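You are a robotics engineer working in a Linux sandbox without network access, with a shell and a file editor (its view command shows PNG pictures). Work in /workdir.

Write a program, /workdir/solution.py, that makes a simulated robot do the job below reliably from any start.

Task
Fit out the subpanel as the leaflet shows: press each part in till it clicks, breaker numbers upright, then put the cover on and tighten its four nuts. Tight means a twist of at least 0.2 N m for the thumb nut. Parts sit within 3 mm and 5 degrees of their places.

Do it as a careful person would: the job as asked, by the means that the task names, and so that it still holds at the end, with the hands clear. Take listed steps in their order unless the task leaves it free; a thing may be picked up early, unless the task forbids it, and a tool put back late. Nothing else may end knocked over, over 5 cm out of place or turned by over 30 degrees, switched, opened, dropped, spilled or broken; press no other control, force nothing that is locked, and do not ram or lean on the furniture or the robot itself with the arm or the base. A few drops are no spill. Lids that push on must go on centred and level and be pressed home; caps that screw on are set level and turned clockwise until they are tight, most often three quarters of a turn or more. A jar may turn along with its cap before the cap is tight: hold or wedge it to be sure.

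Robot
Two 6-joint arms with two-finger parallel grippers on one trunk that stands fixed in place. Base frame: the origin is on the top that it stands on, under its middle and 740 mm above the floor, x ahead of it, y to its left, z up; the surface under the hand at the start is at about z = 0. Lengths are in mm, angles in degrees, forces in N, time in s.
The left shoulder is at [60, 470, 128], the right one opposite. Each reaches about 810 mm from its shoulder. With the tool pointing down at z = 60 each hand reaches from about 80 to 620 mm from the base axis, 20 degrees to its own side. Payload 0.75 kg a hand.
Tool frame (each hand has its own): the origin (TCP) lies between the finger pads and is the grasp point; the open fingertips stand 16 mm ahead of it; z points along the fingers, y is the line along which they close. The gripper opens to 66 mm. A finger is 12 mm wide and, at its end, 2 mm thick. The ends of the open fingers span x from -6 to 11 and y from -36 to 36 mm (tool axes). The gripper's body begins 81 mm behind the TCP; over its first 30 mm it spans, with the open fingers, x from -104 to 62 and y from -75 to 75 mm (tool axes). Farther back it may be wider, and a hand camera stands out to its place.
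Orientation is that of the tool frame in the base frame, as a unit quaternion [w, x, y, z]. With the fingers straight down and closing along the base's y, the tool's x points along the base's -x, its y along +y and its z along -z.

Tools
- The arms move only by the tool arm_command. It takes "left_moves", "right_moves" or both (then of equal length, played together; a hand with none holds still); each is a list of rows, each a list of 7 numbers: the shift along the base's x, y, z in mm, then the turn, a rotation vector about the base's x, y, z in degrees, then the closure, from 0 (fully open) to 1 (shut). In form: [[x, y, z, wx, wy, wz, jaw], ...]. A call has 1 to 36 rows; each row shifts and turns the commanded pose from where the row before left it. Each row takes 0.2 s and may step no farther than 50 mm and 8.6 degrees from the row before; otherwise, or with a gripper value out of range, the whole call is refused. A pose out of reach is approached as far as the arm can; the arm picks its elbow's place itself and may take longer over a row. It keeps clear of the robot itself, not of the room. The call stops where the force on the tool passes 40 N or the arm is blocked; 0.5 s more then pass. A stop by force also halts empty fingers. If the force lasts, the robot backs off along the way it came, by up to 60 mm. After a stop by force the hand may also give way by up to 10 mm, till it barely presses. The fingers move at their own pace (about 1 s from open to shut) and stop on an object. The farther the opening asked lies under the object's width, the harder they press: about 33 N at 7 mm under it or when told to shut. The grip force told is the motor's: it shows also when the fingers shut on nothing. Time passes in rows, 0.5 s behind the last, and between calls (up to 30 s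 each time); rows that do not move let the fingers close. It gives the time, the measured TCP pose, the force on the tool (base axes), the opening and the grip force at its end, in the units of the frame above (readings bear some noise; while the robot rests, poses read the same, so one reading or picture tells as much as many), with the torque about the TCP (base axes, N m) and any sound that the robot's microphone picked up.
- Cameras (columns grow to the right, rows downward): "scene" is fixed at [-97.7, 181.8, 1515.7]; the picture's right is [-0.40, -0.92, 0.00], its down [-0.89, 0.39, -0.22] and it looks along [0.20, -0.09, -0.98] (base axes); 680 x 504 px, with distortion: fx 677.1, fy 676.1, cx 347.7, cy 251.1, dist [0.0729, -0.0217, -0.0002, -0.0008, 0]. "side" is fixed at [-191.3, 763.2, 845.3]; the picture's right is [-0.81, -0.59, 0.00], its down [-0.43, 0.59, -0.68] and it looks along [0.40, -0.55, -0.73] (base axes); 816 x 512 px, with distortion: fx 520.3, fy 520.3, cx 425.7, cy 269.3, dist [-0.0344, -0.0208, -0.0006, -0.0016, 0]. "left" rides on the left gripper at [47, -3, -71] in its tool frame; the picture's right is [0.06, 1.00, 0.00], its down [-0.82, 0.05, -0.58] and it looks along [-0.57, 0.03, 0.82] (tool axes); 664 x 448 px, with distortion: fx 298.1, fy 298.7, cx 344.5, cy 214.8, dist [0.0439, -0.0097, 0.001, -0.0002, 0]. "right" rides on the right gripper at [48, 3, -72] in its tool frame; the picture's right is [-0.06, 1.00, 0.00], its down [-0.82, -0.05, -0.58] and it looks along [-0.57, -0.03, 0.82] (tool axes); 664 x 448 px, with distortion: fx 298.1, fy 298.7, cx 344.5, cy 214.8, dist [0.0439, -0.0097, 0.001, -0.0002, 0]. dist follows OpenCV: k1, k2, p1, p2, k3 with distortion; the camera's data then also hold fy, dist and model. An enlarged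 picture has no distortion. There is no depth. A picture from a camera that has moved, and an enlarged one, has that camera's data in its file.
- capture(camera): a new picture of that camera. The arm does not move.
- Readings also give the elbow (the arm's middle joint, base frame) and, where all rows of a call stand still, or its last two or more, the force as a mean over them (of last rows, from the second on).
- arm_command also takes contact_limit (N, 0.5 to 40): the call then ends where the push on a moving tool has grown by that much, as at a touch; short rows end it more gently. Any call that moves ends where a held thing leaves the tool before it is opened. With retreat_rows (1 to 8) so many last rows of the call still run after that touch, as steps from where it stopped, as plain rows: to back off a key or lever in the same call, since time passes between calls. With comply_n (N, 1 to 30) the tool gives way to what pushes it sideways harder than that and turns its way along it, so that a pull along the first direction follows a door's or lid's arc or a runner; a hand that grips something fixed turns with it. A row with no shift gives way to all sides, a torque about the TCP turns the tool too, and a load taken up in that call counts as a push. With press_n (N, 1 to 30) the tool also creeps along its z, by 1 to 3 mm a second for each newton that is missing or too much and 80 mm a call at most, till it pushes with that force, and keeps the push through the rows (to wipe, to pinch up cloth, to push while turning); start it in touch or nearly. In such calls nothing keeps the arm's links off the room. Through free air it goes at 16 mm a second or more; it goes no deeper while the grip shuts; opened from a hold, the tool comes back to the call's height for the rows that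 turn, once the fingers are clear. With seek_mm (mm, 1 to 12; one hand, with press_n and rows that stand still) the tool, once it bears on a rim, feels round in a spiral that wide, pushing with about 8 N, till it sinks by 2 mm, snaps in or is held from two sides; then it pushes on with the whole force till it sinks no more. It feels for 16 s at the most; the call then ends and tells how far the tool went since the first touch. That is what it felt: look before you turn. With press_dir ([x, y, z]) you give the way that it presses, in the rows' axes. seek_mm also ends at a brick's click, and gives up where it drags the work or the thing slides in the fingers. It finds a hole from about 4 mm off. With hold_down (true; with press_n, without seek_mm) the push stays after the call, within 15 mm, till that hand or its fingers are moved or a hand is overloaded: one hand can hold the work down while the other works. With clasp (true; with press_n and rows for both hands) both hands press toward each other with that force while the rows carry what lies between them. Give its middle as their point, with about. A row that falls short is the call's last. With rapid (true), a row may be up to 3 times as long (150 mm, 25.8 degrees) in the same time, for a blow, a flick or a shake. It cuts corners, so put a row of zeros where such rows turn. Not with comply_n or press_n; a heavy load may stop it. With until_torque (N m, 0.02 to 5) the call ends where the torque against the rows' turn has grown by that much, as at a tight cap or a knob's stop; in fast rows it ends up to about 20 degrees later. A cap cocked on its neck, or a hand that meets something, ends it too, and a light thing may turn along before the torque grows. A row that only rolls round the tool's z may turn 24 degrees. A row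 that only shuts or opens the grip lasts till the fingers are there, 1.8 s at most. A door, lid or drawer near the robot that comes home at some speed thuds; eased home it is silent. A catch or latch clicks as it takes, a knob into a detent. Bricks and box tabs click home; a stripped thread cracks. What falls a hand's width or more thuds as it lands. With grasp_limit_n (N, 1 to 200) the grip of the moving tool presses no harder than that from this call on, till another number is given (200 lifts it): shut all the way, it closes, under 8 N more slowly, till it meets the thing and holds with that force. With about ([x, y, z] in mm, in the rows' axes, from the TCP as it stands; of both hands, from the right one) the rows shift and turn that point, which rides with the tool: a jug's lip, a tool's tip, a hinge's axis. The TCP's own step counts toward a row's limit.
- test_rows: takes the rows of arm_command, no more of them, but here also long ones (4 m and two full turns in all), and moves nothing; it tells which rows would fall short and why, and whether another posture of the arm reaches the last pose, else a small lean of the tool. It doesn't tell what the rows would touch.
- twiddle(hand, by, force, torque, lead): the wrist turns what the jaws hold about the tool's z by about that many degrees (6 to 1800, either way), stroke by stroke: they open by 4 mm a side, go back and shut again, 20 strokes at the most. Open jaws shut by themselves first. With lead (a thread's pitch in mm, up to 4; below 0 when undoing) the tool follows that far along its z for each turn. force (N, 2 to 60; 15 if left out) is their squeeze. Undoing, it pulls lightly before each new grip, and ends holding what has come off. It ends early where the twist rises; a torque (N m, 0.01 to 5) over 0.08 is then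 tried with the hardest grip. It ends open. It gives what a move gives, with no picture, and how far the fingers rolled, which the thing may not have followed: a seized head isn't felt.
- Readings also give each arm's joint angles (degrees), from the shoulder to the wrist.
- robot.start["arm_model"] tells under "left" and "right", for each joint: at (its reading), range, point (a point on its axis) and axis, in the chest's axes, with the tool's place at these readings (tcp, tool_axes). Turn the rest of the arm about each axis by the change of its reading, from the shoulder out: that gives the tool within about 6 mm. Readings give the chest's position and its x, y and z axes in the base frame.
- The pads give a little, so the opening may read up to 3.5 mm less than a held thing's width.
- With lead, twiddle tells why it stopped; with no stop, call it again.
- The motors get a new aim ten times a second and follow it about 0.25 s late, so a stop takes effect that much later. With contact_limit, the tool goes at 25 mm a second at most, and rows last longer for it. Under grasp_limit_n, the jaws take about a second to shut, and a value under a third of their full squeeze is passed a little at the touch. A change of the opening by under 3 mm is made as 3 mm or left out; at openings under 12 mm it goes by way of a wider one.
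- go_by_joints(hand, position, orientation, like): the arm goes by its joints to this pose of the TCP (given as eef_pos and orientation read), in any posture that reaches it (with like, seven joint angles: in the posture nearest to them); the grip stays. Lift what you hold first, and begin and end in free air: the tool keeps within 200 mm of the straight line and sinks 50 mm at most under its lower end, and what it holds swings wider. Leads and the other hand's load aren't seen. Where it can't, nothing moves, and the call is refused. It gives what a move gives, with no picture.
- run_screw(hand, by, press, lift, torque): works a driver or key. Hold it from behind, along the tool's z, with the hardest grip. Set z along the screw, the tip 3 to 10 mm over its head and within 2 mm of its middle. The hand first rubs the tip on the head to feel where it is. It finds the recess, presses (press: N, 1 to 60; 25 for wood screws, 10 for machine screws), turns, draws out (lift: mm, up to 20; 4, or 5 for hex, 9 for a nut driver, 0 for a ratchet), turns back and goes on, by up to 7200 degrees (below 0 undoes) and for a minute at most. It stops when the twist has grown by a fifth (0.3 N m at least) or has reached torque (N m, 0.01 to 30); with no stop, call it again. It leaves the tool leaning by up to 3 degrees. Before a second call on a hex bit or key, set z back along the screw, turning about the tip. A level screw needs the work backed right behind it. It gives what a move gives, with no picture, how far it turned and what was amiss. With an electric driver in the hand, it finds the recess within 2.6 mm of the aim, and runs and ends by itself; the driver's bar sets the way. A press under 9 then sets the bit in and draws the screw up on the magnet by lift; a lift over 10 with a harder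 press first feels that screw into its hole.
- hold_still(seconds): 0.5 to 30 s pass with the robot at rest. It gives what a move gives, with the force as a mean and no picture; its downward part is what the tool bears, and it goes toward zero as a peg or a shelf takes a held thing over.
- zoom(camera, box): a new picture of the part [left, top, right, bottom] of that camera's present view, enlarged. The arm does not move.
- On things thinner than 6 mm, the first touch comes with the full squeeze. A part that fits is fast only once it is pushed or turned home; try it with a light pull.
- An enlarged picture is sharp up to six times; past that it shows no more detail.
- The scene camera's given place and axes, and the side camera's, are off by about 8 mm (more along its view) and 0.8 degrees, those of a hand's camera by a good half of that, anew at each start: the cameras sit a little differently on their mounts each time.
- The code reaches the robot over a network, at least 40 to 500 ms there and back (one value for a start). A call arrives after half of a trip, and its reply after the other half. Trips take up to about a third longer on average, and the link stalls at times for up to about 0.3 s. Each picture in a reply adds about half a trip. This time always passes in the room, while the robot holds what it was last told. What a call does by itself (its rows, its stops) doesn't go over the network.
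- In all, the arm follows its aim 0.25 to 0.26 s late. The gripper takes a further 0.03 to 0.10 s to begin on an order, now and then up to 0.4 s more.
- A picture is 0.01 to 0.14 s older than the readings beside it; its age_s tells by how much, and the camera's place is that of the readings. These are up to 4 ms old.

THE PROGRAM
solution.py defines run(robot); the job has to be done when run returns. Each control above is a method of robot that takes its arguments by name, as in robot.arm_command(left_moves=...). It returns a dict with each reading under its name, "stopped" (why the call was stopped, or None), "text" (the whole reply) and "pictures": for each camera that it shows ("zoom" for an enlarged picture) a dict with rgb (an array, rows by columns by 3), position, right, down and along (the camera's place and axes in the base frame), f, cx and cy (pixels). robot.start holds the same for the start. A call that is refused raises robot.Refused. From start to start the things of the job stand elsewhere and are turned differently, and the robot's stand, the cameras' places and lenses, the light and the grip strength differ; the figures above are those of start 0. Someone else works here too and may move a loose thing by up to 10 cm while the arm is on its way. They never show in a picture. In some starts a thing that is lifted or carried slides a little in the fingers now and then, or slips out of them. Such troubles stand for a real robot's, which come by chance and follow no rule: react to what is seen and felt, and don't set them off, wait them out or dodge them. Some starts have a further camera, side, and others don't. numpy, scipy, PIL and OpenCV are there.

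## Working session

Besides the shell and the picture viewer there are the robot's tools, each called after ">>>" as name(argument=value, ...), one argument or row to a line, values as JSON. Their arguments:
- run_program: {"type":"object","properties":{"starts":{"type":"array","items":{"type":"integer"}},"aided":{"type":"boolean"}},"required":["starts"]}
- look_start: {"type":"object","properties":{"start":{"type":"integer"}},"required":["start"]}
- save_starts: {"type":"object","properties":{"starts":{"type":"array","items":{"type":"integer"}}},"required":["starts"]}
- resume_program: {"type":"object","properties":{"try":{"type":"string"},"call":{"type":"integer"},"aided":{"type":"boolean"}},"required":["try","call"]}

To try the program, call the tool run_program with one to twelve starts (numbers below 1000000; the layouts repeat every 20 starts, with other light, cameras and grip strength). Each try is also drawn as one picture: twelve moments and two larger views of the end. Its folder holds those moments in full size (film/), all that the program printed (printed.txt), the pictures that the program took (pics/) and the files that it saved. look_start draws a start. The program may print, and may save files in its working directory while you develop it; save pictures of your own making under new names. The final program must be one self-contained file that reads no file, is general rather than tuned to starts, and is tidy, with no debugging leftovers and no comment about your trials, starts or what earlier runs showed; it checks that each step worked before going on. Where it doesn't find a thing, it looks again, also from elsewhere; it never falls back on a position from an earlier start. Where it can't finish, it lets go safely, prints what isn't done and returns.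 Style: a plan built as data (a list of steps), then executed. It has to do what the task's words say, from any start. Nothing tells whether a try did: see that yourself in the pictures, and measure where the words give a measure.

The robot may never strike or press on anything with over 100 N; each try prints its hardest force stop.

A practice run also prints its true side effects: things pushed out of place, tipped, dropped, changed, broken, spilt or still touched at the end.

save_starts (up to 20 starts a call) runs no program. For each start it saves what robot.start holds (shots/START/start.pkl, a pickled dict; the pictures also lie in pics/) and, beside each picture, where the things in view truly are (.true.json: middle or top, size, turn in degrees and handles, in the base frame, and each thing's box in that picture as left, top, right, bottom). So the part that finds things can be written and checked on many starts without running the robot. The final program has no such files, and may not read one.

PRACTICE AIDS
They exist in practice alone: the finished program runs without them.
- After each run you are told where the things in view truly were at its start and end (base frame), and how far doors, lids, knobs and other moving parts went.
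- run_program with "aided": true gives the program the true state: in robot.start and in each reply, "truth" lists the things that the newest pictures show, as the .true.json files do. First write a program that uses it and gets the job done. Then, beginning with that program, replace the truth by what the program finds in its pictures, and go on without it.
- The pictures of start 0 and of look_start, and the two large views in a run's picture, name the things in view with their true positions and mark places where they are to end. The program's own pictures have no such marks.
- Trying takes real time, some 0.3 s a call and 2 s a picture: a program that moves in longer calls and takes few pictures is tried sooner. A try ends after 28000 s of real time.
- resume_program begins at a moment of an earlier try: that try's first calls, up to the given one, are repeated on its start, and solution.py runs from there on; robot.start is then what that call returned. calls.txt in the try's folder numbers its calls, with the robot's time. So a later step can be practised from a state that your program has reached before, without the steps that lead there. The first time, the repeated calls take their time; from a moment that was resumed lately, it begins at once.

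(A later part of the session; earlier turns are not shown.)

```bash
cd /workdir; ls -R runs/002_start1 | head -60; cat runs/002_start1/calls.txt; head -c 1500 runs/002_start1/printed.txt | tail -c 600; grep -v truth runs/002_start1/printed.txt | sed -n 3,8p | cut -c1-600
```

```text
runs/002_start1:
calls.txt
film
film.png
pics
printed.txt
solution.py

runs/002_start1/film:
00_0s.png
01_0s.png
02_0s.png
03_0s.png
04_0s.png
05_0s.png
06_1s.png
07_1s.png
08_1s.png
09_1s.png
10_1s.png
11_1s.png

runs/002_start1/pics:
000_left.json
000_left.png
000_right.json
000_right.png
000_scene.json
000_scene.png
000_side.json
000_side.png
001_zoom.json
001_zoom.png
002_zoom.json
002_zoom.png
003_zoom.json
003_zoom.png
004_zoom.json
004_zoom.png
005_zoom.json
005_zoom.png
006_zoom.json
006_zoom.png
007_zoom.json
007_zoom.png
008_zoom.json
008_zoom.png
1 0.1 s zoom
2 0.3 s zoom
3 0.5 s zoom
4 0.6 s zoom
5 0.7 s zoom
6 0.8 s zoom
7 0.9 s zoom
8 1.1 s zoom
'yaw': -95.0, 'tilt': 0, 'foot_top_z': [0.0, 22.0]}, {'name': 'neutral bar', 'centre': [254.0, -615.0, 13.0], 'size': [60.0, 18.0, 26.0], 'yaw': -35.0, 'tilt': 0, 'foot_top_z': [0.0, 26.0]}, {'name': 'ground bar', 'centre': [346.0, -613.0, 13.0], 'size': [60.0, 18.0, 26.0], 'yaw': -23.0, 'tilt': 0, 'foot_top_z': [0.0, 26.0]}, {'name': 'lug cover', 'centre': [554.0, -539.0, 12.0], 'size': [25.0, 25.0, 23.0], 'yaw': -82.0, 'tilt': 0, 'foot_top_z': [0.0, 23.0]}, {'name': 'lug cover', 'centre': [554.0, -597.0, 12.0], 'size': [25.0, 25.0, 23.0], 'yaw': -119.0, 'tilt': 0, 'foot_top_z': [0.0, 23.0]},{'position': array([  66.3,  257.8, 1191.3]), 'right': array([-0.9101, -0.4144,  0.    ]), 'down': array([-0.3882,  0.8527, -0.3495]), 'along': array([ 0.1448, -0.3181, -0.9369]), 'f': 1116.1, 'cx': 709.8, 'cy': 404.9, 'age_s': 0.035, 'rgb': (507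, 680, 3)}
3.53 times; it has an f, cx and cy of its own
{'position': array([  66.3,  257.8, 1191.3]), 'right': array([-0.9101, -0.4144,  0.    ]), 'down': array([-0.3882,  0.8527, -0.3495]), 'along': array([ 0.1448, -0.3181, -0.9369]), 'f': 1891.5, 'cx': 1094.9, 'cy': 683.8, 'age_s': 0.025, 'rgb': (507, 680, 3)}
3.64 times; it has an f, cx and cy of its own
{'position': array([  66.3,  257.8, 1191.3]), 'right': array([-0.9101, -0.4144,  0.    ]), 'down': array([-0.3882,  0.8527, -0.3495]), 'along': array([ 0.1448, -0.3181, -0.9369]), 'f': 1949.4, 'cx': 1120.1, 'cy': 329.5, 'age_s': 0.022, 'rgb': (507, 680, 3)}
3.65 times; it has an f, cx and cy of its own
```

View /workdir/runs/002_start1/pics/002_zoom.png

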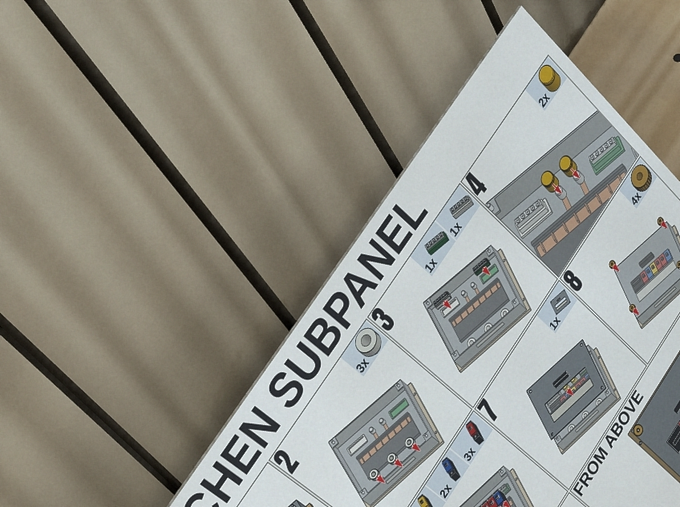

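View /workdir/runs/002_start1/pics/003_zoom.png

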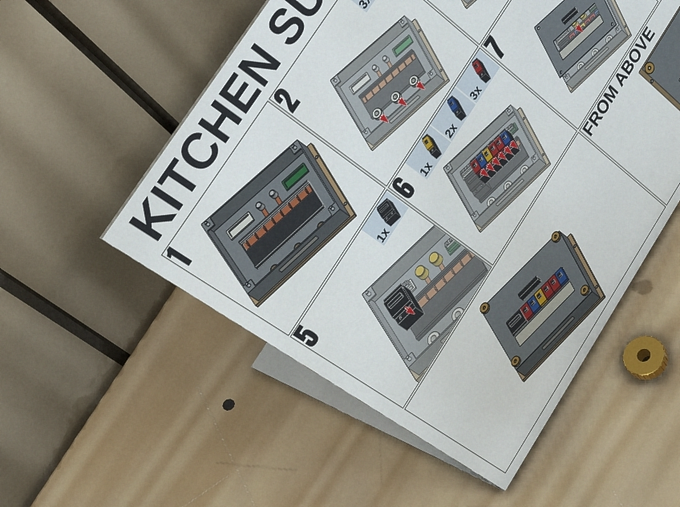

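View /workdir/runs/002_start1/pics/004_zoom.png

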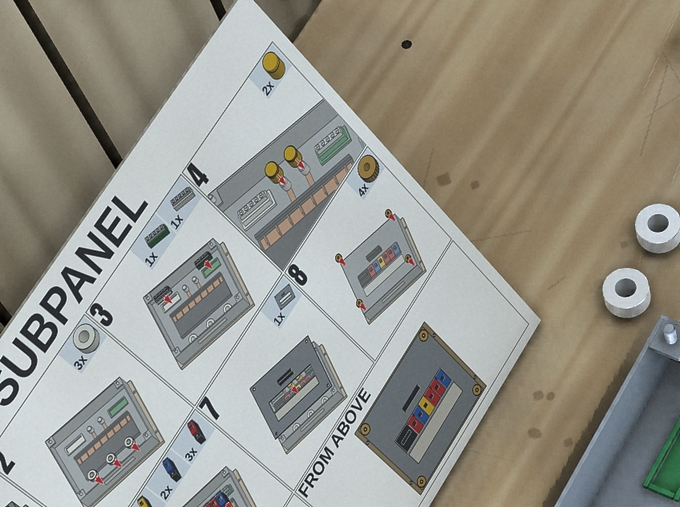

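View /workdir/runs/002_start1/pics/006_zoom.png

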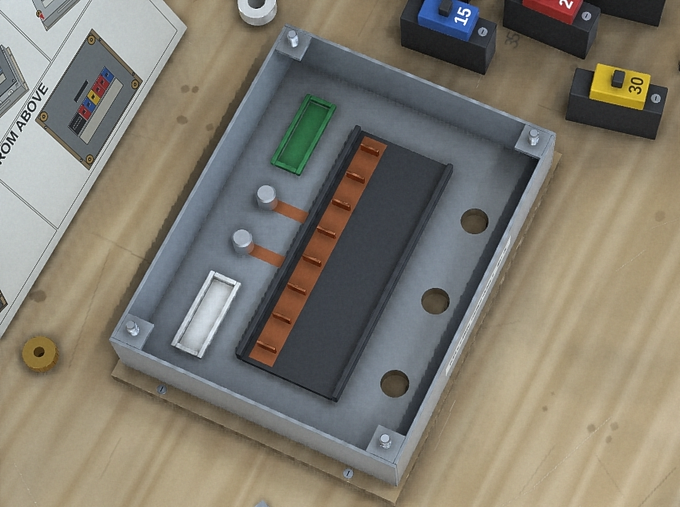

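View /workdir/runs/002_start1/pics/007_zoom.png

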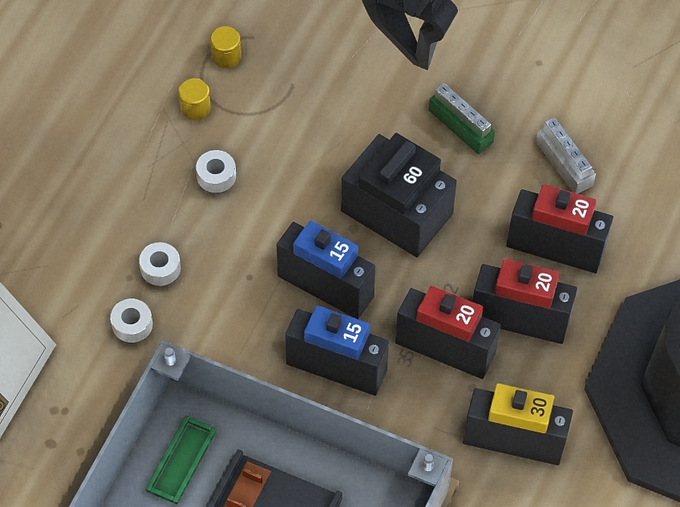

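View /workdir/runs/002_start1/pics/008_zoom.png

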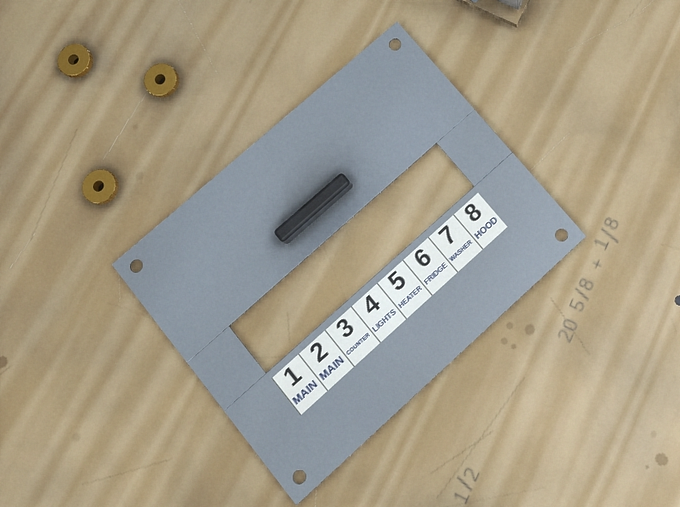

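```bash
cd /workdir; cat > solution.py <<'E'
import numpy as np, cv2, pickle, os, time
def run(robot):
    print(os.getcwd(), os.path.exists('/workdir/shots'), os.cpu_count(), [a for a in dir(robot) if not a.startswith('_')])
    def mv(rows,**k):
        t=time.time()
        r=robot.arm_command(right_moves=rows,**k)
        print(np.sum(rows,0)[:6].round(2).tolist(),len(rows),'->',r['time_s'],r['right_eef_pos'],r['right_orientation'],r['right_force'],r['right_joint angles'],r['stopped'],list(r['pictures']),round(time.time()-t,2))
        return r
    r=mv([[0,0,0,0,0,0,0]])
    print(r['text'])
    for ax in range(3):
        for s in (1,-1):
            for i in range(10):
                d=[0]*7; d[ax]=s*1.0
                mv([d])
    for ax in range(3):
        for s in (1,-1):
            d=[0]*7; d[ax]=s*30.0
            mv([d]); mv([[0]*7]*3)
    for ax in range(3,6):
        for s in (1,-1):
            for i in range(5):
                d=[0]*7; d[ax]=s*1.0
                mv([d])
    r=robot.test_rows(right_moves=[[0,0,-180,0,0,0,0],[0,200,0,0,0,0,0],[0,100,0,0,0,0,0]])
    print(r)
    r=robot.hold_still(seconds=1); print(r['text'])
    r=robot.capture(camera='right'); print(r['text'], r.keys())
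E
```

```text
(no output)
```

>>> run_program(
  starts=[0],
)

```text
start 0: the program ran to its end; ended at 114 s after 106 calls; force stops 0; side effects: none; picture: runs/003_start0/film.png
truly, at the start (base frame, mm): panel cover middle [297.0, 490.0, 13.0], turned -90.0 degrees; cable bushing middle [503.0, -80.0, 11.0], turned -121.0 degrees; cable bushing middle [361.0, -99.0, 11.0], turned -86.0 degrees; cable bushing middle [444.0, -204.0, 11.0], turned -82.0 degrees; neutral bar middle [180.0, -375.0, 13.0], turned 20.0 degrees; ground bar middle [294.0, -378.0, 13.0], turned -28.0 degrees; lug cover middle [497.0, -261.0, 12.0], turned -84.0 degrees; lug cover middle [439.0, -294.0, 12.0], turned -85.0 degrees; double breaker middle [318.0, -277.0, 35.0], turned -88.0 degrees; red breaker middle [94.0, -226.0, 35.0], turned -56.0 degrees; blue breaker middle [331.0, -182.0, 35.0], turned -100.0 degrees; yellow breaker middle [154.0, -110.0, 35.0], turned -84.0 degrees; red breaker middle [209.0, -271.0, 35.0], turned -71.0 degrees; red breaker middle [195.0, -182.0, 35.0], turned -119.0 degrees; blue breaker middle [282.0, -114.0, 35.0], turned -90.0 degrees; thumb nut middle [459.0, 332.0, 8.0], turned -85.0 degrees
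truly, at the end (base frame, mm): panel cover middle [297.0, 490.0, 13.0], turned -90.0 degrees; cable bushing middle [503.0, -80.0, 11.0], turned -121.0 degrees; cable bushing middle [361.0, -99.0, 11.0], turned -86.0 degrees; cable bushing middle [444.0, -204.0, 11.0], turned -82.0 degrees; neutral bar middle [180.0, -375.0, 13.0], turned 20.0 degrees; ground bar middle [294.0, -378.0, 13.0], turned -28.0 degrees; lug cover middle [497.0, -261.0, 12.0], turned -84.0 degrees; lug cover middle [439.0, -294.0, 12.0], turned -85.0 degrees; double breaker middle [318.0, -277.0, 35.0], turned -88.0 degrees; red breaker middle [94.0, -226.0, 35.0], turned -56.0 degrees; blue breaker middle [331.0, -182.0, 35.0], turned -100.0 degrees; yellow breaker middle [154.0, -110.0, 35.0], turned -84.0 degrees; red breaker middle [209.0, -271.0, 35.0], turned -71.0 degrees; red breaker middle [195.0, -182.0, 35.0], turned -119.0 degrees; blue breaker middle [282.0, -114.0, 35.0], turned -90.0 degrees; thumb nut middle [459.0, 332.0, 8.0], turned -85.0 degrees
 0.0, 0.0, 1.0] 1 -> 103.5 [334.7, -116.5, 237.5] [-0.011, -0.026, 1.0, -0.01] [2.8, 2.7, 0.8] [52.0, 19.7, 0.0, 61.4, 0.3, 100.6, 49.1] None [] 0.75
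[0.0, 0.0, 0.0, 0.0, 0.0, 1.0] 1 -> 104.5 [334.6, -116.6, 237.8] [-0.011, -0.035, 0.999, -0.01] [2.4, 2.9, 0.6] [52.0, 19.6, 0.0, 61.4, 0.3, 100.6, 48.1] None [] 1.24
[0.0, 0.0, 0.0, 0.0, 0.0, 1.0] 1 -> 105.6 [333.9, -117.6, 237.7] [-0.012, -0.043, 0.999, -0.011] [1.1, 1.7, -0.1] [52.0, 19.6, 0.0, 61.4, 0.2, 100.9, 47.1] None [] 1.26
[0.0, 0.0, 0.0, 0.0, 0.0, -1.0] 1 -> 106.6 [334.1, -117.2, 237.8] [-0.011, -0.039, 0.999, -0.01] [1.5, 1.6, 1.1] [52.1, 19.6, 0.0, 61.4, 0.2, 100.7, 47.5] None [] 1.27
[0.0, 0.0, 0.0, 0.0, 0.0, -1.0] 1 -> 107.7 [334.3, -116.9, 238.0] [-0.01, -0.031, 0.999, -0.01] [1.6, 2.1, 1.1] [52.1, 19.6, 0.0, 61.4, 0.2, 100.7, 48.5] None [] 1.27
[0.0, 0.0, 0.0, 0.0, 0.0, -1.0] 1 -> 108.7 [333.2, -118.0, 238.2] [-0.013, -0.023, 1.0, -0.013] [-0.5, -0.6, -0.9] [52.1, 19.5, 0.0, 61.5, 0.2, 101.1, 49.5] None [] 1.27
[0.0, 0.0, 0.0, 0.0, 0.0, -1.0] 1 -> 109.8 [333.2, -117.9, 238.4] [-0.012, -0.015, 1.0, -0.012] [0.9, 0.1, -0.1] [52.1, 19.5, 0.0, 61.4, 0.2, 101.1, 50.4] None [] 0.78
[0.0, 0.0, 0.0, 0.0, 0.0, -1.0] 1 -> 110.8 [333.1, -117.9, 238.6] [-0.012, -0.006, 1.0, -0.012] [0.6, 1.2, -0.1] [52.1, 19.5, 0.0, 61.4, 0.2, 101.1, 51.4] None [] 0.86
{'stopped': None, 'text': 'right hand would fall short: row 2, 3 (row 2: the arm is stretched; short by 30.0 mm and 0.0 degrees; no clear posture reaches the last pose from here)', 'right hand would fall short': 'row 2, 3 (row 2: the arm is stretched; short by 30.0 mm and 0.0 degrees; no clear posture reaches the last pose from here)', 'pictures': {}}
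time_s: 113.0
left_eef_pos: [302.9, 183.8, 243.7]
left_orientation: [-0.006, 0.002, 1.0, 0.009]
left_force: [0.2, -0.6, 0.1]
left_mean force: [-0.04, 0.19, 0.01]
left_moment: [0.02, -0.01, 0.0]
left_grip_width: 66.0
left_grip_force: 0.0
left_joint angles: [49.7, 4.0, 0.0, 82.1, 0.0, 95.1, 49.5]
left_elbow: [112.1, 408.8, 423.0]
right_eef_pos: [333.1, -117.9, 238.6]
right_orientation: [-0.012, -0.006, 1.0, -0.012]
right_force: [0.1, 0.4, -0.1]
right_mean force: [0.87, 0.54, -0.06]
right_moment: [0.05, -0.01, 0.04]
right_grip_width: 66.0
right_grip_force: 0.0
right_joint angles: [52.1, 19.5, 0.0, 61.4, 0.2, 101.1, 51.4]
right_elbow: [156.0, -347.0, 391.0]
chest position: [-0.2, 0.1, 128.2]
chest axes: [[1.0, 0.0, 0.0], [0.0, 1.0, 0.0], [0.0, 0.0, 1.0]]
taken dict_keys(['stopped', 'text', 'taken', 'pictures'])
```

```bash
cd /workdir; cut -c1-200 runs/003_start0/printed.txt | head -100 | sed 's/\.0,/,/g; s/None \[\]//' | awk 'NR<4 || NR>19'
```

```text
/workdir/runs/003_start0 True 2 ['Refused', 'start']
[0, 0, 0, 0, 0, 0] 1 -> 1.5 [332.9, -116.7, 242.5] [-0.006, -0.003, 1, -0.006] [1.6, 1.8, 0.5] [52.3, 19, 0, 61.4, 0.1, 100.6, 51.8]  1.42
time_s: 1.5
right_joint angles: [52.3, 19, 0, 61.4, 0.1, 100.6, 51.8]
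right_elbow: [154, -348, 392.0]
right joints allow a turn about the tool's z of: [120, -220.0]
chest position: [-0.2, 0.1, 128.2]
chest axes: [[1, 0, 0.0], [0, 1, 0.0], [0, 0, 1.0]]
[1, 0, 0, 0, 0, 0.0] 1 -> 2.5 [332.6, -117, 242.4] [-0.006, -0.004, 1, -0.007] [-1.2, -0.6, -1.5] [52.3, 19, 0, 61.4, 0.1, 100.7, 51.8]  0.71
[1, 0, 0, 0, 0, 0.0] 1 -> 3.6 [332.6, -117, 242.5] [-0.006, -0.004, 1, -0.007] [-1, -0.5, 0.0] [52.3, 19, 0, 61.4, 0.1, 100.7, 51.8]  0.66
[1, 0, 0, 0, 0, 0.0] 1 -> 4.6 [332.7, -117, 242.6] [-0.006, -0.004, 1, -0.007] [-1, -1.7, -0.6] [52.3, 19, 0, 61.4, 0.1, 100.7, 51.8]  0.73
[1, 0, 0, 0, 0, 0.0] 1 -> 5.7 [332.8, -117, 242.6] [-0.006, -0.004, 1, -0.007] [-2.3, -2, -1.1] [52.3, 19, 0, 61.4, 0.1, 100.7, 51.8]  0.66
[1, 0, 0, 0, 0, 0.0] 1 -> 6.7 [334.1, -117.1, 243.4] [-0.005, -0.004, 1, -0.006] [-1.5, -2.4, -1.5] [52.1, 19.2, 0, 61, 0.1, 100.8, 51.6]  1.04
[1, 0, 0, 0, 0, 0.0] 1 -> 7.8 [334.5, -116.8, 243.7] [-0.005, -0.004, 1, -0.006] [-1.9, -1.9, -1.7] [52.1, 19.3, 0, 60.8, 0.1, 100.9, 51.6]  0.98
[1, 0, 0, 0, 0, 0.0] 1 -> 8.8 [336, -117.3, 243.7] [-0.005, -0.004, 1, -0.006] [-2.1, -2.1, -0.7] [51.9, 19.4, 0, 60.6, 0.1, 101, 51.4]  0.7
[1, 0, 0, 0, 0, 0.0] 1 -> 9.9 [337.5, -117.7, 243.9] [-0.005, -0.004, 1, -0.006] [-2.7, -1.8, -1.3] [51.7, 19.5, 0, 60.4, 0.1, 101.1, 51.3]  0.82
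[1, 0, 0, 0, 0, 0.0] 1 -> 10.9 [338.1, -117.1, 243.7] [-0.005, -0.004, 1, -0.006] [-2.2, -1.7, -2.3] [51.7, 19.7, 0, 60.1, 0.1, 101.1, 51.3]  1.01
[1, 0, 0, 0, 0, 0.0] 1 -> 11.9 [339.4, -117.6, 244.1] [-0.005, -0.004, 1, -0.006] [-2.2, -1.5, -2.8] [51.6, 19.9, 0, 59.8, 0.1, 101.3, 51.1]  1.25
[-1, 0, 0, 0, 0, 0.0] 1 -> 13.0 [339.5, -117.6, 244.2] [-0.005, -0.004, 1, -0.006] [-1.5, -1.8, -1.8] [51.5, 19.9, 0, 59.8, 0.1, 101.3, 51.1]  1.02
[-1, 0, 0, 0, 0, 0.0] 1 -> 14.0 [339.6, -117.5, 244.2] [-0.005, -0.004, 1, -0.006] [-0.4, -1.9, -0.9] [51.5, 19.9, 0, 59.8, 0.1, 101.3, 51.1]  1.08
[-1, 0, 0, 0, 0, 0.0] 1 -> 15.1 [339.8, -117.3, 244.2] [-0.004, -0.004, 1, -0.005] [0.5, -0.5, 0.9] [51.5, 19.9, 0, 59.7, 0.1, 101.2, 51.1]  1.09
[-1, 0, 0, 0, 0, 0.0] 1 -> 16.1 [339.8, -117.3, 244.1] [-0.004, -0.004, 1, -0.005] [-0.1, 0.8, 0.2] [51.5, 19.9, 0, 59.8, 0.1, 101.2, 51.1]  1.06
[-1, 0, 0, 0, 0, 0.0] 1 -> 17.2 [340, -117.3, 242.7] [-0.005, -0.004, 1, -0.006] [1.2, 1.8, 1.1] [51.6, 19.9, 0, 60, 0.1, 101.1, 51.1]  1.49
[-1, 0, 0, 0, 0, 0.0] 1 -> 18.2 [339.2, -117.2, 241.9] [-0.006, -0.004, 1, -0.007] [2.6, 1.9, 1.0] [51.6, 19.9, 0, 60.2, 0.1, 101, 51.1]  0.89
[-1, 0, 0, 0, 0, 0.0] 1 -> 19.2 [338.6, -116.6, 241.5] [-0.006, -0.004, 1, -0.007] [1.3, 1.9, 0.7] [51.7, 19.9, 0, 60.3, 0.1, 100.9, 51.2]  0.88
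[-1, 0, 0, 0, 0, 0.0] 1 -> 20.3 [337.9, -117, 239.2] [-0.008, -0.004, 1, -0.009] [2.2, 2.8, 1.7] [51.8, 19.9, 0, 60.8, 0.1, 100.7, 51.3]  0.93
[-1, 0, 0, 0, 0, 0.0] 1 -> 21.4 [336.1, -116.5, 238.0] [-0.009, -0.005, 1, -0.011] [2.7, 2.7, 1.7] [52, 19.9, 0, 61, 0.1, 100.7, 51.5]  0.91
[-1, 0, 0, 0, 0, 0.0] 1 -> 22.4 [335.5, -116.6, 236.7] [-0.009, -0.004, 1, -0.011] [2.8, 3.3, 0.6] [52.1, 19.7, 0, 61.4, 0.1, 100.5, 51.6]  1.14
[0, 1, 0, 0, 0, 0.0] 1 -> 23.4 [334.7, -116.1, 236.6] [-0.009, -0.004, 1, -0.011] [1.3, 1.5, 0.8] [52.2, 19.7, 0, 61.5, 0.1, 100.5, 51.7]  1.06
[0, 1, 0, 0, 0, 0.0] 1 -> 24.5 [334.3, -116.5, 236.8] [-0.01, -0.005, 1, -0.012] [0.9, -0.2, -0.3] [52.2, 19.7, 0, 61.4, 0.1, 100.6, 51.7]  1.01
[0, 1, 0, 0, 0, 0.0] 1 -> 25.5 [333.8, -116.2, 237.8] [-0.01, -0.005, 1, -0.011] [-0.8, -1.6, -0.4] [52.2, 19.7, 0, 61.3, 0.1, 100.8, 51.7]  1.06
[0, 1, 0, 0, 0, 0.0] 1 -> 26.6 [332.7, -114.8, 238.8] [-0.009, -0.005, 1, -0.01] [-0.7, -1.5, -1.9] [52.5, 19.7, 0, 61.1, 0, 100.8, 51.9]  1.25
[0, 1, 0, 0, 0, 0.0] 1 -> 27.6 [332.7, -114.7, 239.0] [-0.008, -0.005, 1, -0.01] [-0.2, -1.5, -1.2] [52.5, 19.7, 0, 61.1, 0, 100.8, 51.9]  1.5
[0, 1, 0, 0, 0, 0.0] 1 -> 28.7 [332.4, -114.1, 241.2] [-0.007, -0.004, 1, -0.009] [-0.5, -2.3, -1.7] [52.6, 19.7, 0, 60.7, 0, 101, 52.0]  0.95
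[0, 1, 0, 0, 0, 0.0] 1 -> 29.7 [333.3, -112.9, 243.4] [-0.005, -0.004, 1, -0.006] [-1.7, -2.2, -1.5] [52.6, 19.8, 0, 60.1, 0, 101.1, 52.0]  0.95
[0, 1, 0, 0, 0, 0.0] 1 -> 30.8 [333, -111.7, 243.3] [-0.005, -0.004, 1, -0.006] [-2.1, -2.2, -1.7] [52.7, 20, 0, 59.8, 0, 101.1, 52.1]  1.11
[0, 1, 0, 0, 0, 0.0] 1 -> 31.8 [333.6, -111, 244.1] [-0.005, -0.004, 1, -0.006] [-2.4, -2.4, -2.0] [52.7, 20.3, 0, 59.2, 0, 101.4, 52.1]  1.05
[0, 1, 0, 0, 0, 0.0] 1 -> 32.9 [333.6, -109.8, 243.6] [-0.005, -0.004, 1, -0.006] [-0.8, -2.6, -1.1] [52.8, 20.5, 0, 58.9, 0, 101.5, 52.2]  1.41
[0, -1, 0, 0, 0, 0.0] 1 -> 33.9 [333.8, -109.3, 243.6] [-0.004, -0.004, 1, -0.005] [1.1, 0.5, 1.4] [52.8, 20.5, 0, 58.9, 0, 101.4, 52.2]  0.96
[0, -1, 0, 0, 0, 0.0] 1 -> 35.0 [333.8, -109.3, 243.3] [-0.004, -0.004, 1, -0.005] [0.3, 0.9, 0.9] [52.8, 20.5, 0, 59, 0, 101.3, 52.2]  0.91
[0, -1, 0, 0, 0, 0.0] 1 -> 36.0 [333.3, -109.5, 242.2] [-0.005, -0.004, 1, -0.007] [1.3, 2.4, 0.9] [52.8, 20.5, 0, 59.2, 0, 101.3, 52.3]  0.91
[0, -1, 0, 0, 0, 0.0] 1 -> 37.0 [333.4, -109.9, 241.3] [-0.006, -0.004, 1, -0.008] [1.8, 1.7, 0.8] [52.8, 20.5, 0, 59.4, 0, 101.3, 52.3]  0.98
[0, -1, 0, 0, 0, 0.0] 1 -> 38.1 [332.9, -110.3, 238.7] [-0.008, -0.004, 1, -0.01] [2.4, 1.9, 2.0] [52.8, 20.5, 0, 59.9, 0, 101.1, 52.3]  1.25
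[0, -1, 0, 0, 0, 0.0] 1 -> 39.1 [332.8, -110.4, 237.8] [-0.008, -0.004, 1, -0.011] [3, 2.4, 1.1] [52.8, 20.4, 0, 60.1, 0, 101, 52.3]  0.86
[0, -1, 0, 0, 0, 0.0] 1 -> 40.2 [332, -111.6, 237.5] [-0.009, -0.004, 1, -0.011] [2.8, 2.8, 0.2] [52.8, 20.2, 0, 60.6, 0, 100.8, 52.3]  0.79
[0, -1, 0, 0, 0, 0.0] 1 -> 41.2 [331.1, -112.6, 238.6] [-0.008, -0.004, 1, -0.011] [2, 1.7, 1.6] [52.8, 19.9, 0, 60.9, 0, 100.8, 52.2]  0.65
[0, -1, 0, 0, 0, 0.0] 1 -> 42.3 [331.3, -112.8, 238.6] [-0.008, -0.004, 1, -0.011] [1.8, 1.6, 1.2] [52.8, 19.9, 0, 60.9, 0, 100.8, 52.2]  0.9
[0, -1, 0, 0, 0, 0.0] 1 -> 43.3 [331.4, -114.1, 238.2] [-0.008, -0.004, 1, -0.011] [1.6, 2.4, 1.3] [52.7, 19.7, 0, 61.3, 0, 100.7, 52.1]  0.95
[0, 0, 1, 0, 0, 0.0] 1 -> 44.4 [331.5, -114.3, 238.2] [-0.008, -0.004, 1, -0.011] [1.1, 2.5, 0.3] [52.7, 19.6, 0, 61.3, 0, 100.7, 52.1]  0.68
[0, 0, 1, 0, 0, 0.0] 1 -> 45.4 [331, -114.8, 238.2] [-0.01, -0.004, 1, -0.012] [0.9, 2.4, 0.5] [52.6, 19.6, 0, 61.3, 0, 100.8, 52.1]  0.73
[0, 0, 1, 0, 0, 0.0] 1 -> 46.5 [330.6, -115.6, 238.3] [-0.01, -0.004, 1, -0.014] [0.1, 0.2, -0.9] [52.6, 19.6, 0, 61.3, 0, 101.1, 52.1]  0.65
[0, 0, 1, 0, 0, 0.0] 1 -> 47.5 [330.4, -115.9, 240.4] [-0.01, -0.004, 1, -0.013] [-1.1, -0.7, -0.8] [52.6, 19.6, 0, 61, 0, 101.4, 52.1]  0.66
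[0, 0, 1, 0, 0, 0.0] 1 -> 48.5 [330.3, -115.9, 243.9] [-0.01, -0.004, 1, -0.013] [-0.4, -1.2, -2.0] [52.6, 19.6, 0, 60.3, 0, 102, 52.1]  1.46
[0, 0, 1, 0, 0, 0.0] 1 -> 49.6 [330.3, -116, 244.2] [-0.01, -0.004, 1, -0.013] [-0.5, -0.4, -1.6] [52.6, 19.5, 0, 60.3, 0, 102.1, 52.1]  1.13
[0, 0, 1, 0, 0, 0.0] 1 -> 50.6 [330.1, -116.7, 246.2] [-0.01, -0.004, 1, -0.013] [-1.1, -1.5, -0.9] [52.6, 19.5, 0, 59.9, 0, 102.4, 52.1]  0.85
[0, 0, 1, 0, 0, 0.0] 1 -> 51.7 [330.4, -116.9, 248.2] [-0.01, -0.004, 1, -0.012] [-1, -2.5, -0.5] [52.5, 19.5, 0, 59.5, 0, 102.7, 52.0]  0.85
[0, 0, 1, 0, 0, 0.0] 1 -> 52.7 [330.7, -117.1, 249.0] [-0.009, -0.005, 1, -0.011] [-1.5, -1.2, -0.7] [52.5, 19.5, 0, 59.4, 0, 102.8, 52.0]  0.86
[0, 0, 1, 0, 0, 0.0] 1 -> 53.8 [330.7, -116.9, 250.4] [-0.009, -0.005, 1, -0.011] [-1.5, -1.8, -1.7] [52.5, 19.5, 0, 59.1, 0, 103, 52.0]  1.14
[0, 0, -1, 0, 0, 0.0] 1 -> 54.8 [330.8, -116.9, 250.5] [-0.009, -0.005, 1, -0.011] [-0.6, -0.7, -0.7] [52.5, 19.5, 0, 59.1, 0, 103, 51.9]  0.85
[0, 0, -1, 0, 0, 0.0] 1 -> 55.8 [331.1, -116.5, 250.6] [-0.008, -0.004, 1, -0.01] [-0.6, -1.2, -0.3] [52.5, 19.5, 0, 59.1, 0, 102.9, 51.9]  0.89
[0, 0, -1, 0, 0, 0.0] 1 -> 56.9 [331.5, -116.2, 250.5] [-0.007, -0.004, 1, -0.009] [-0.2, 0.6, 0.1] [52.5, 19.5, 0, 59.1, 0, 102.7, 51.9]  0.87
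[0, 0, -1, 0, 0, 0.0] 1 -> 57.9 [331.8, -115.9, 250.4] [-0.006, -0.004, 1, -0.007] [1.4, 2.3, 0.9] [52.5, 19.5, 0, 59.1, 0, 102.5, 51.9]  0.88
[0, 0, -1, 0, 0, 0.0] 1 -> 59.0 [332.1, -115.3, 249.4] [-0.005, -0.004, 1, -0.007] [1.9, 2.1, 1.3] [52.5, 19.5, 0, 59.3, 0, 102.3, 51.9]  1.15
[0, 0, -1, 0, 0, 0.0] 1 -> 60.0 [332.4, -115.5, 247.9] [-0.006, -0.004, 1, -0.008] [1.4, 1.2, 1.1] [52.5, 19.5, 0, 59.6, 0, 102, 51.9]  0.86
[0, 0, -1, 0, 0, 0.0] 1 -> 61.1 [332.1, -115.4, 244.3] [-0.007, -0.004, 1, -0.009] [0.9, 1.5, 0.2] [52.5, 19.5, 0, 60.2, 0, 101.6, 51.9]  0.84
[0, 0, -1, 0, 0, 0.0] 1 -> 62.1 [332.4, -115.5, 243.3] [-0.007, -0.004, 1, -0.009] [2.1, 1, 1.9] [52.5, 19.5, 0, 60.5, 0, 101.3, 51.9]  0.97
[0, 0, -1, 0, 0, 0.0] 1 -> 63.1 [332.5, -115.5, 242.8] [-0.007, -0.004, 1, -0.009] [1.4, 1.7, 0.6] [52.5, 19.5, 0, 60.6, 0, 101.2, 51.9]  1.02
[0, 0, -1, 0, 0, 0.0] 1 -> 64.2 [332.6, -115.4, 242.0] [-0.007, -0.004, 1, -0.009] [0.8, 1.2, 1.2] [52.5, 19.5, 0, 60.7, 0, 101.1, 51.9]  1.31
[30, 0, 0, 0, 0, 0.0] 1 -> 65.2 [360.2, -119.1, 243.6] [-0.007, -0.002, 1, -0.008] [-1.9, -2.6, -1.4] [49.5, 23.2, 0, 54.8, 0, 103.3, 49.2]  1.06
[0, 0, 0, 0, 0, 0] 3 -> 66.7 [360.6, -118.7, 243.9] [-0.007, -0.003, 1, -0.008] [-3.5, -2.6, -1.7] [49.5, 23.3, 0, 54.5, 0, 103.4, 49.2]  1.58
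[-30, 0, 0, 0, 0, 0.0] 1 -> 67.7 [333.8, -114.5, 238.9] [-0.01, -0.007, 1, -0.012] [1.9, 2.9, 0.9] [52.4, 20, 0, 60.6, 0, 101.1, 51.6]  0.92
[0, 0, 0, 0, 0, 0] 3 -> 69.2 [333.3, -115.1, 237.9] [-0.01, -0.006, 1, -0.012] [3, 2.2, 1.6] [52.4, 19.9, 0, 60.9, 0, 101, 51.6]  0.99
[0, 30, 0, 0, 0, 0.0] 1 -> 70.3 [330.5, -89.1, 242.6] [-0.006, -0.006, 1, -0.009] [-1.9, -2.4, -1.8] [54.6, 24.6, 0, 52.6, 0, 104, 53.9]  1.1
[0, 0, 0, 0, 0, 0] 3 -> 71.8 [330.8, -88.7, 242.9] [-0.006, -0.006, 1, -0.009] [-1, -2.6, -2.4] [54.6, 24.8, 0, 52.3, 0, 104.2, 53.9]  1.52
[0, -30, 0, 0, 0, 0.0] 1 -> 72.8 [331.3, -112.5, 239.0] [-0.009, -0.003, 1, -0.012] [2.7, 1.4, 0.3] [52.8, 20.1, 0, 60.4, 0, 101.2, 52.4]  1.05
[0, 0, 0, 0, 0, 0] 3 -> 74.2 [330.9, -113.4, 238.6] [-0.01, -0.004, 1, -0.012] [1.7, 2.7, 0.4] [52.8, 19.9, 0, 60.8, 0, 101.1, 52.3]  1.48
[0, 0, 30, 0, 0, 0.0] 1 -> 75.3 [329.1, -115.7, 273.3] [-0.006, -0.004, 1, -0.008] [-1.1, -2.2, -2.5] [52.8, 20.5, 0, 53, 0, 107.6, 52.2]  1.6
[0, 0, 0, 0, 0, 0] 3 -> 76.7 [329.2, -115.7, 274.2] [-0.006, -0.004, 1, -0.008] [-1.7, -2.1, -2.4] [52.8, 20.7, 0, 52.5, 0, 108, 52.2]  1.75
[0, 0, -30, 0, 0, 0.0] 1 -> 77.8 [331.8, -112.6, 239.3] [-0.011, -0.004, 1, -0.013] [1.6, 2.4, 1.9] [52.7, 20.3, 0, 60.1, 0, 101.5, 52.1]  1.29
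[0, 0, 0, 0, 0, 0] 3 -> 79.2 [332, -112.5, 238.5] [-0.01, -0.005, 1, -0.012] [1.8, 3, 1.3] [52.7, 20.2, 0, 60.4, 0, 101.3, 52.1]  1.47
[0, 0, 0, 1, 0, 0.0] 1 -> 80.3 [331.8, -113, 238.1] [-0.01, -0.004, 1, -0.007] [1.5, 2.4, 1.8] [52.5, 19.7, 0, 61.2, 0.5, 100.5, 52.0]  0.7
[0, 0, 0, 1, 0, 0.0] 1 -> 81.3 [332.6, -114.2, 238.2] [-0.01, -0.004, 1, 0.002] [2, 3.5, 1.1] [52.1, 18.8, 0, 62.6, 1.1, 99.1, 51.7]  1.33
[0, 0, 0, 1, 0, 0.0] 1 -> 82.4 [332.9, -114, 238.2] [-0.009, -0.003, 1, 0.013] [1.8, 2.1, 0.7] [51.7, 18.1, 0, 63.6, 1.8, 97.7, 51.6]  0.83
[0, 0, 0, 1, 0, 0.0] 1 -> 83.4 [333.1, -114, 237.8] [-0.009, -0.003, 1, 0.024] [1.1, 2.4, 1.0] [51.4, 17.3, 0, 64.9, 2.5, 96.3, 51.3]  0.67
```

```bash
mkdir -p /workdir/dev; cd /workdir
cat > dev/base.py <<'E'
import numpy as np, cv2
from scipy.spatial.transform import Rotation as Rot
DOWN=np.array([[-1.,0,0],[0,1,0],[0,0,-1]])
def quatR(q): return Rot.from_quat([q[1],q[2],q[3],q[0]]).as_matrix()
def rz(a): return Rot.from_euler('z',a,degrees=True).as_matrix()
def ry(a): return Rot.from_euler('y',a,degrees=True).as_matrix()
def rx(a): return Rot.from_euler('x',a,degrees=True).as_matrix()
class Arms:
    def __init__(s,robot):
        s.robot=robot; s.r=robot.start; s.jaw={'left':0,'right':0}
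    def pose(s,h): return np.array(s.r[h+'_eef_pos']),quatR(s.r[h+'_orientation'])
    def rows(s,h,p,R,n=None,step=40):
        p0,R0=s.pose(h); d=np.array(p)-p0; w=Rot.from_matrix(R@R0.T).as_rotvec(degrees=True)
        n=n or max(1,int(np.ceil(max(np.linalg.norm(d)/step,np.linalg.norm(w)/8))))
        return [[*(d/n),*(w/n),s.jaw[h]] for i in range(n)]
    def go(s,step=40,**t):
        n=max(len(s.rows(h,*v,step=step)) for h,v in t.items())
        s.r=s.robot.arm_command(**{h+'_moves':[list(map(float,x)) for x in s.rows(h,*v,n=n)] for h,v in t.items()})
        if s.r['stopped']: print('stopped',s.r['stopped'])
        return s.r
E
cat > solution.py <<'E'
import sys; sys.path.insert(0,'/workdir/dev')
from base import *
import json
def run(robot):
    a=Arms(robot)
    json.dump(robot.start.get('truth'),open('truth.json','w'))
    a.go(left=([330,470,330],DOWN),right=([330,-470,330],DOWN))
    a.go(left=([250,660,330],rz(45)@DOWN),right=([250,-660,330],rz(-45)@DOWN))
    a.go(left=([60,730,330],rz(90)@DOWN),right=([60,-730,330],rz(-90)@DOWN))
    print(a.r['text'])
    robot.capture(camera='scene')
    for j in range(3):
        for i in range(3):
            robot.zoom(camera='scene',box=[int(i*680/3),int(j*168),int((i+1)*680/3),int((j+1)*168)])
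E
```

```text
(no output)
```

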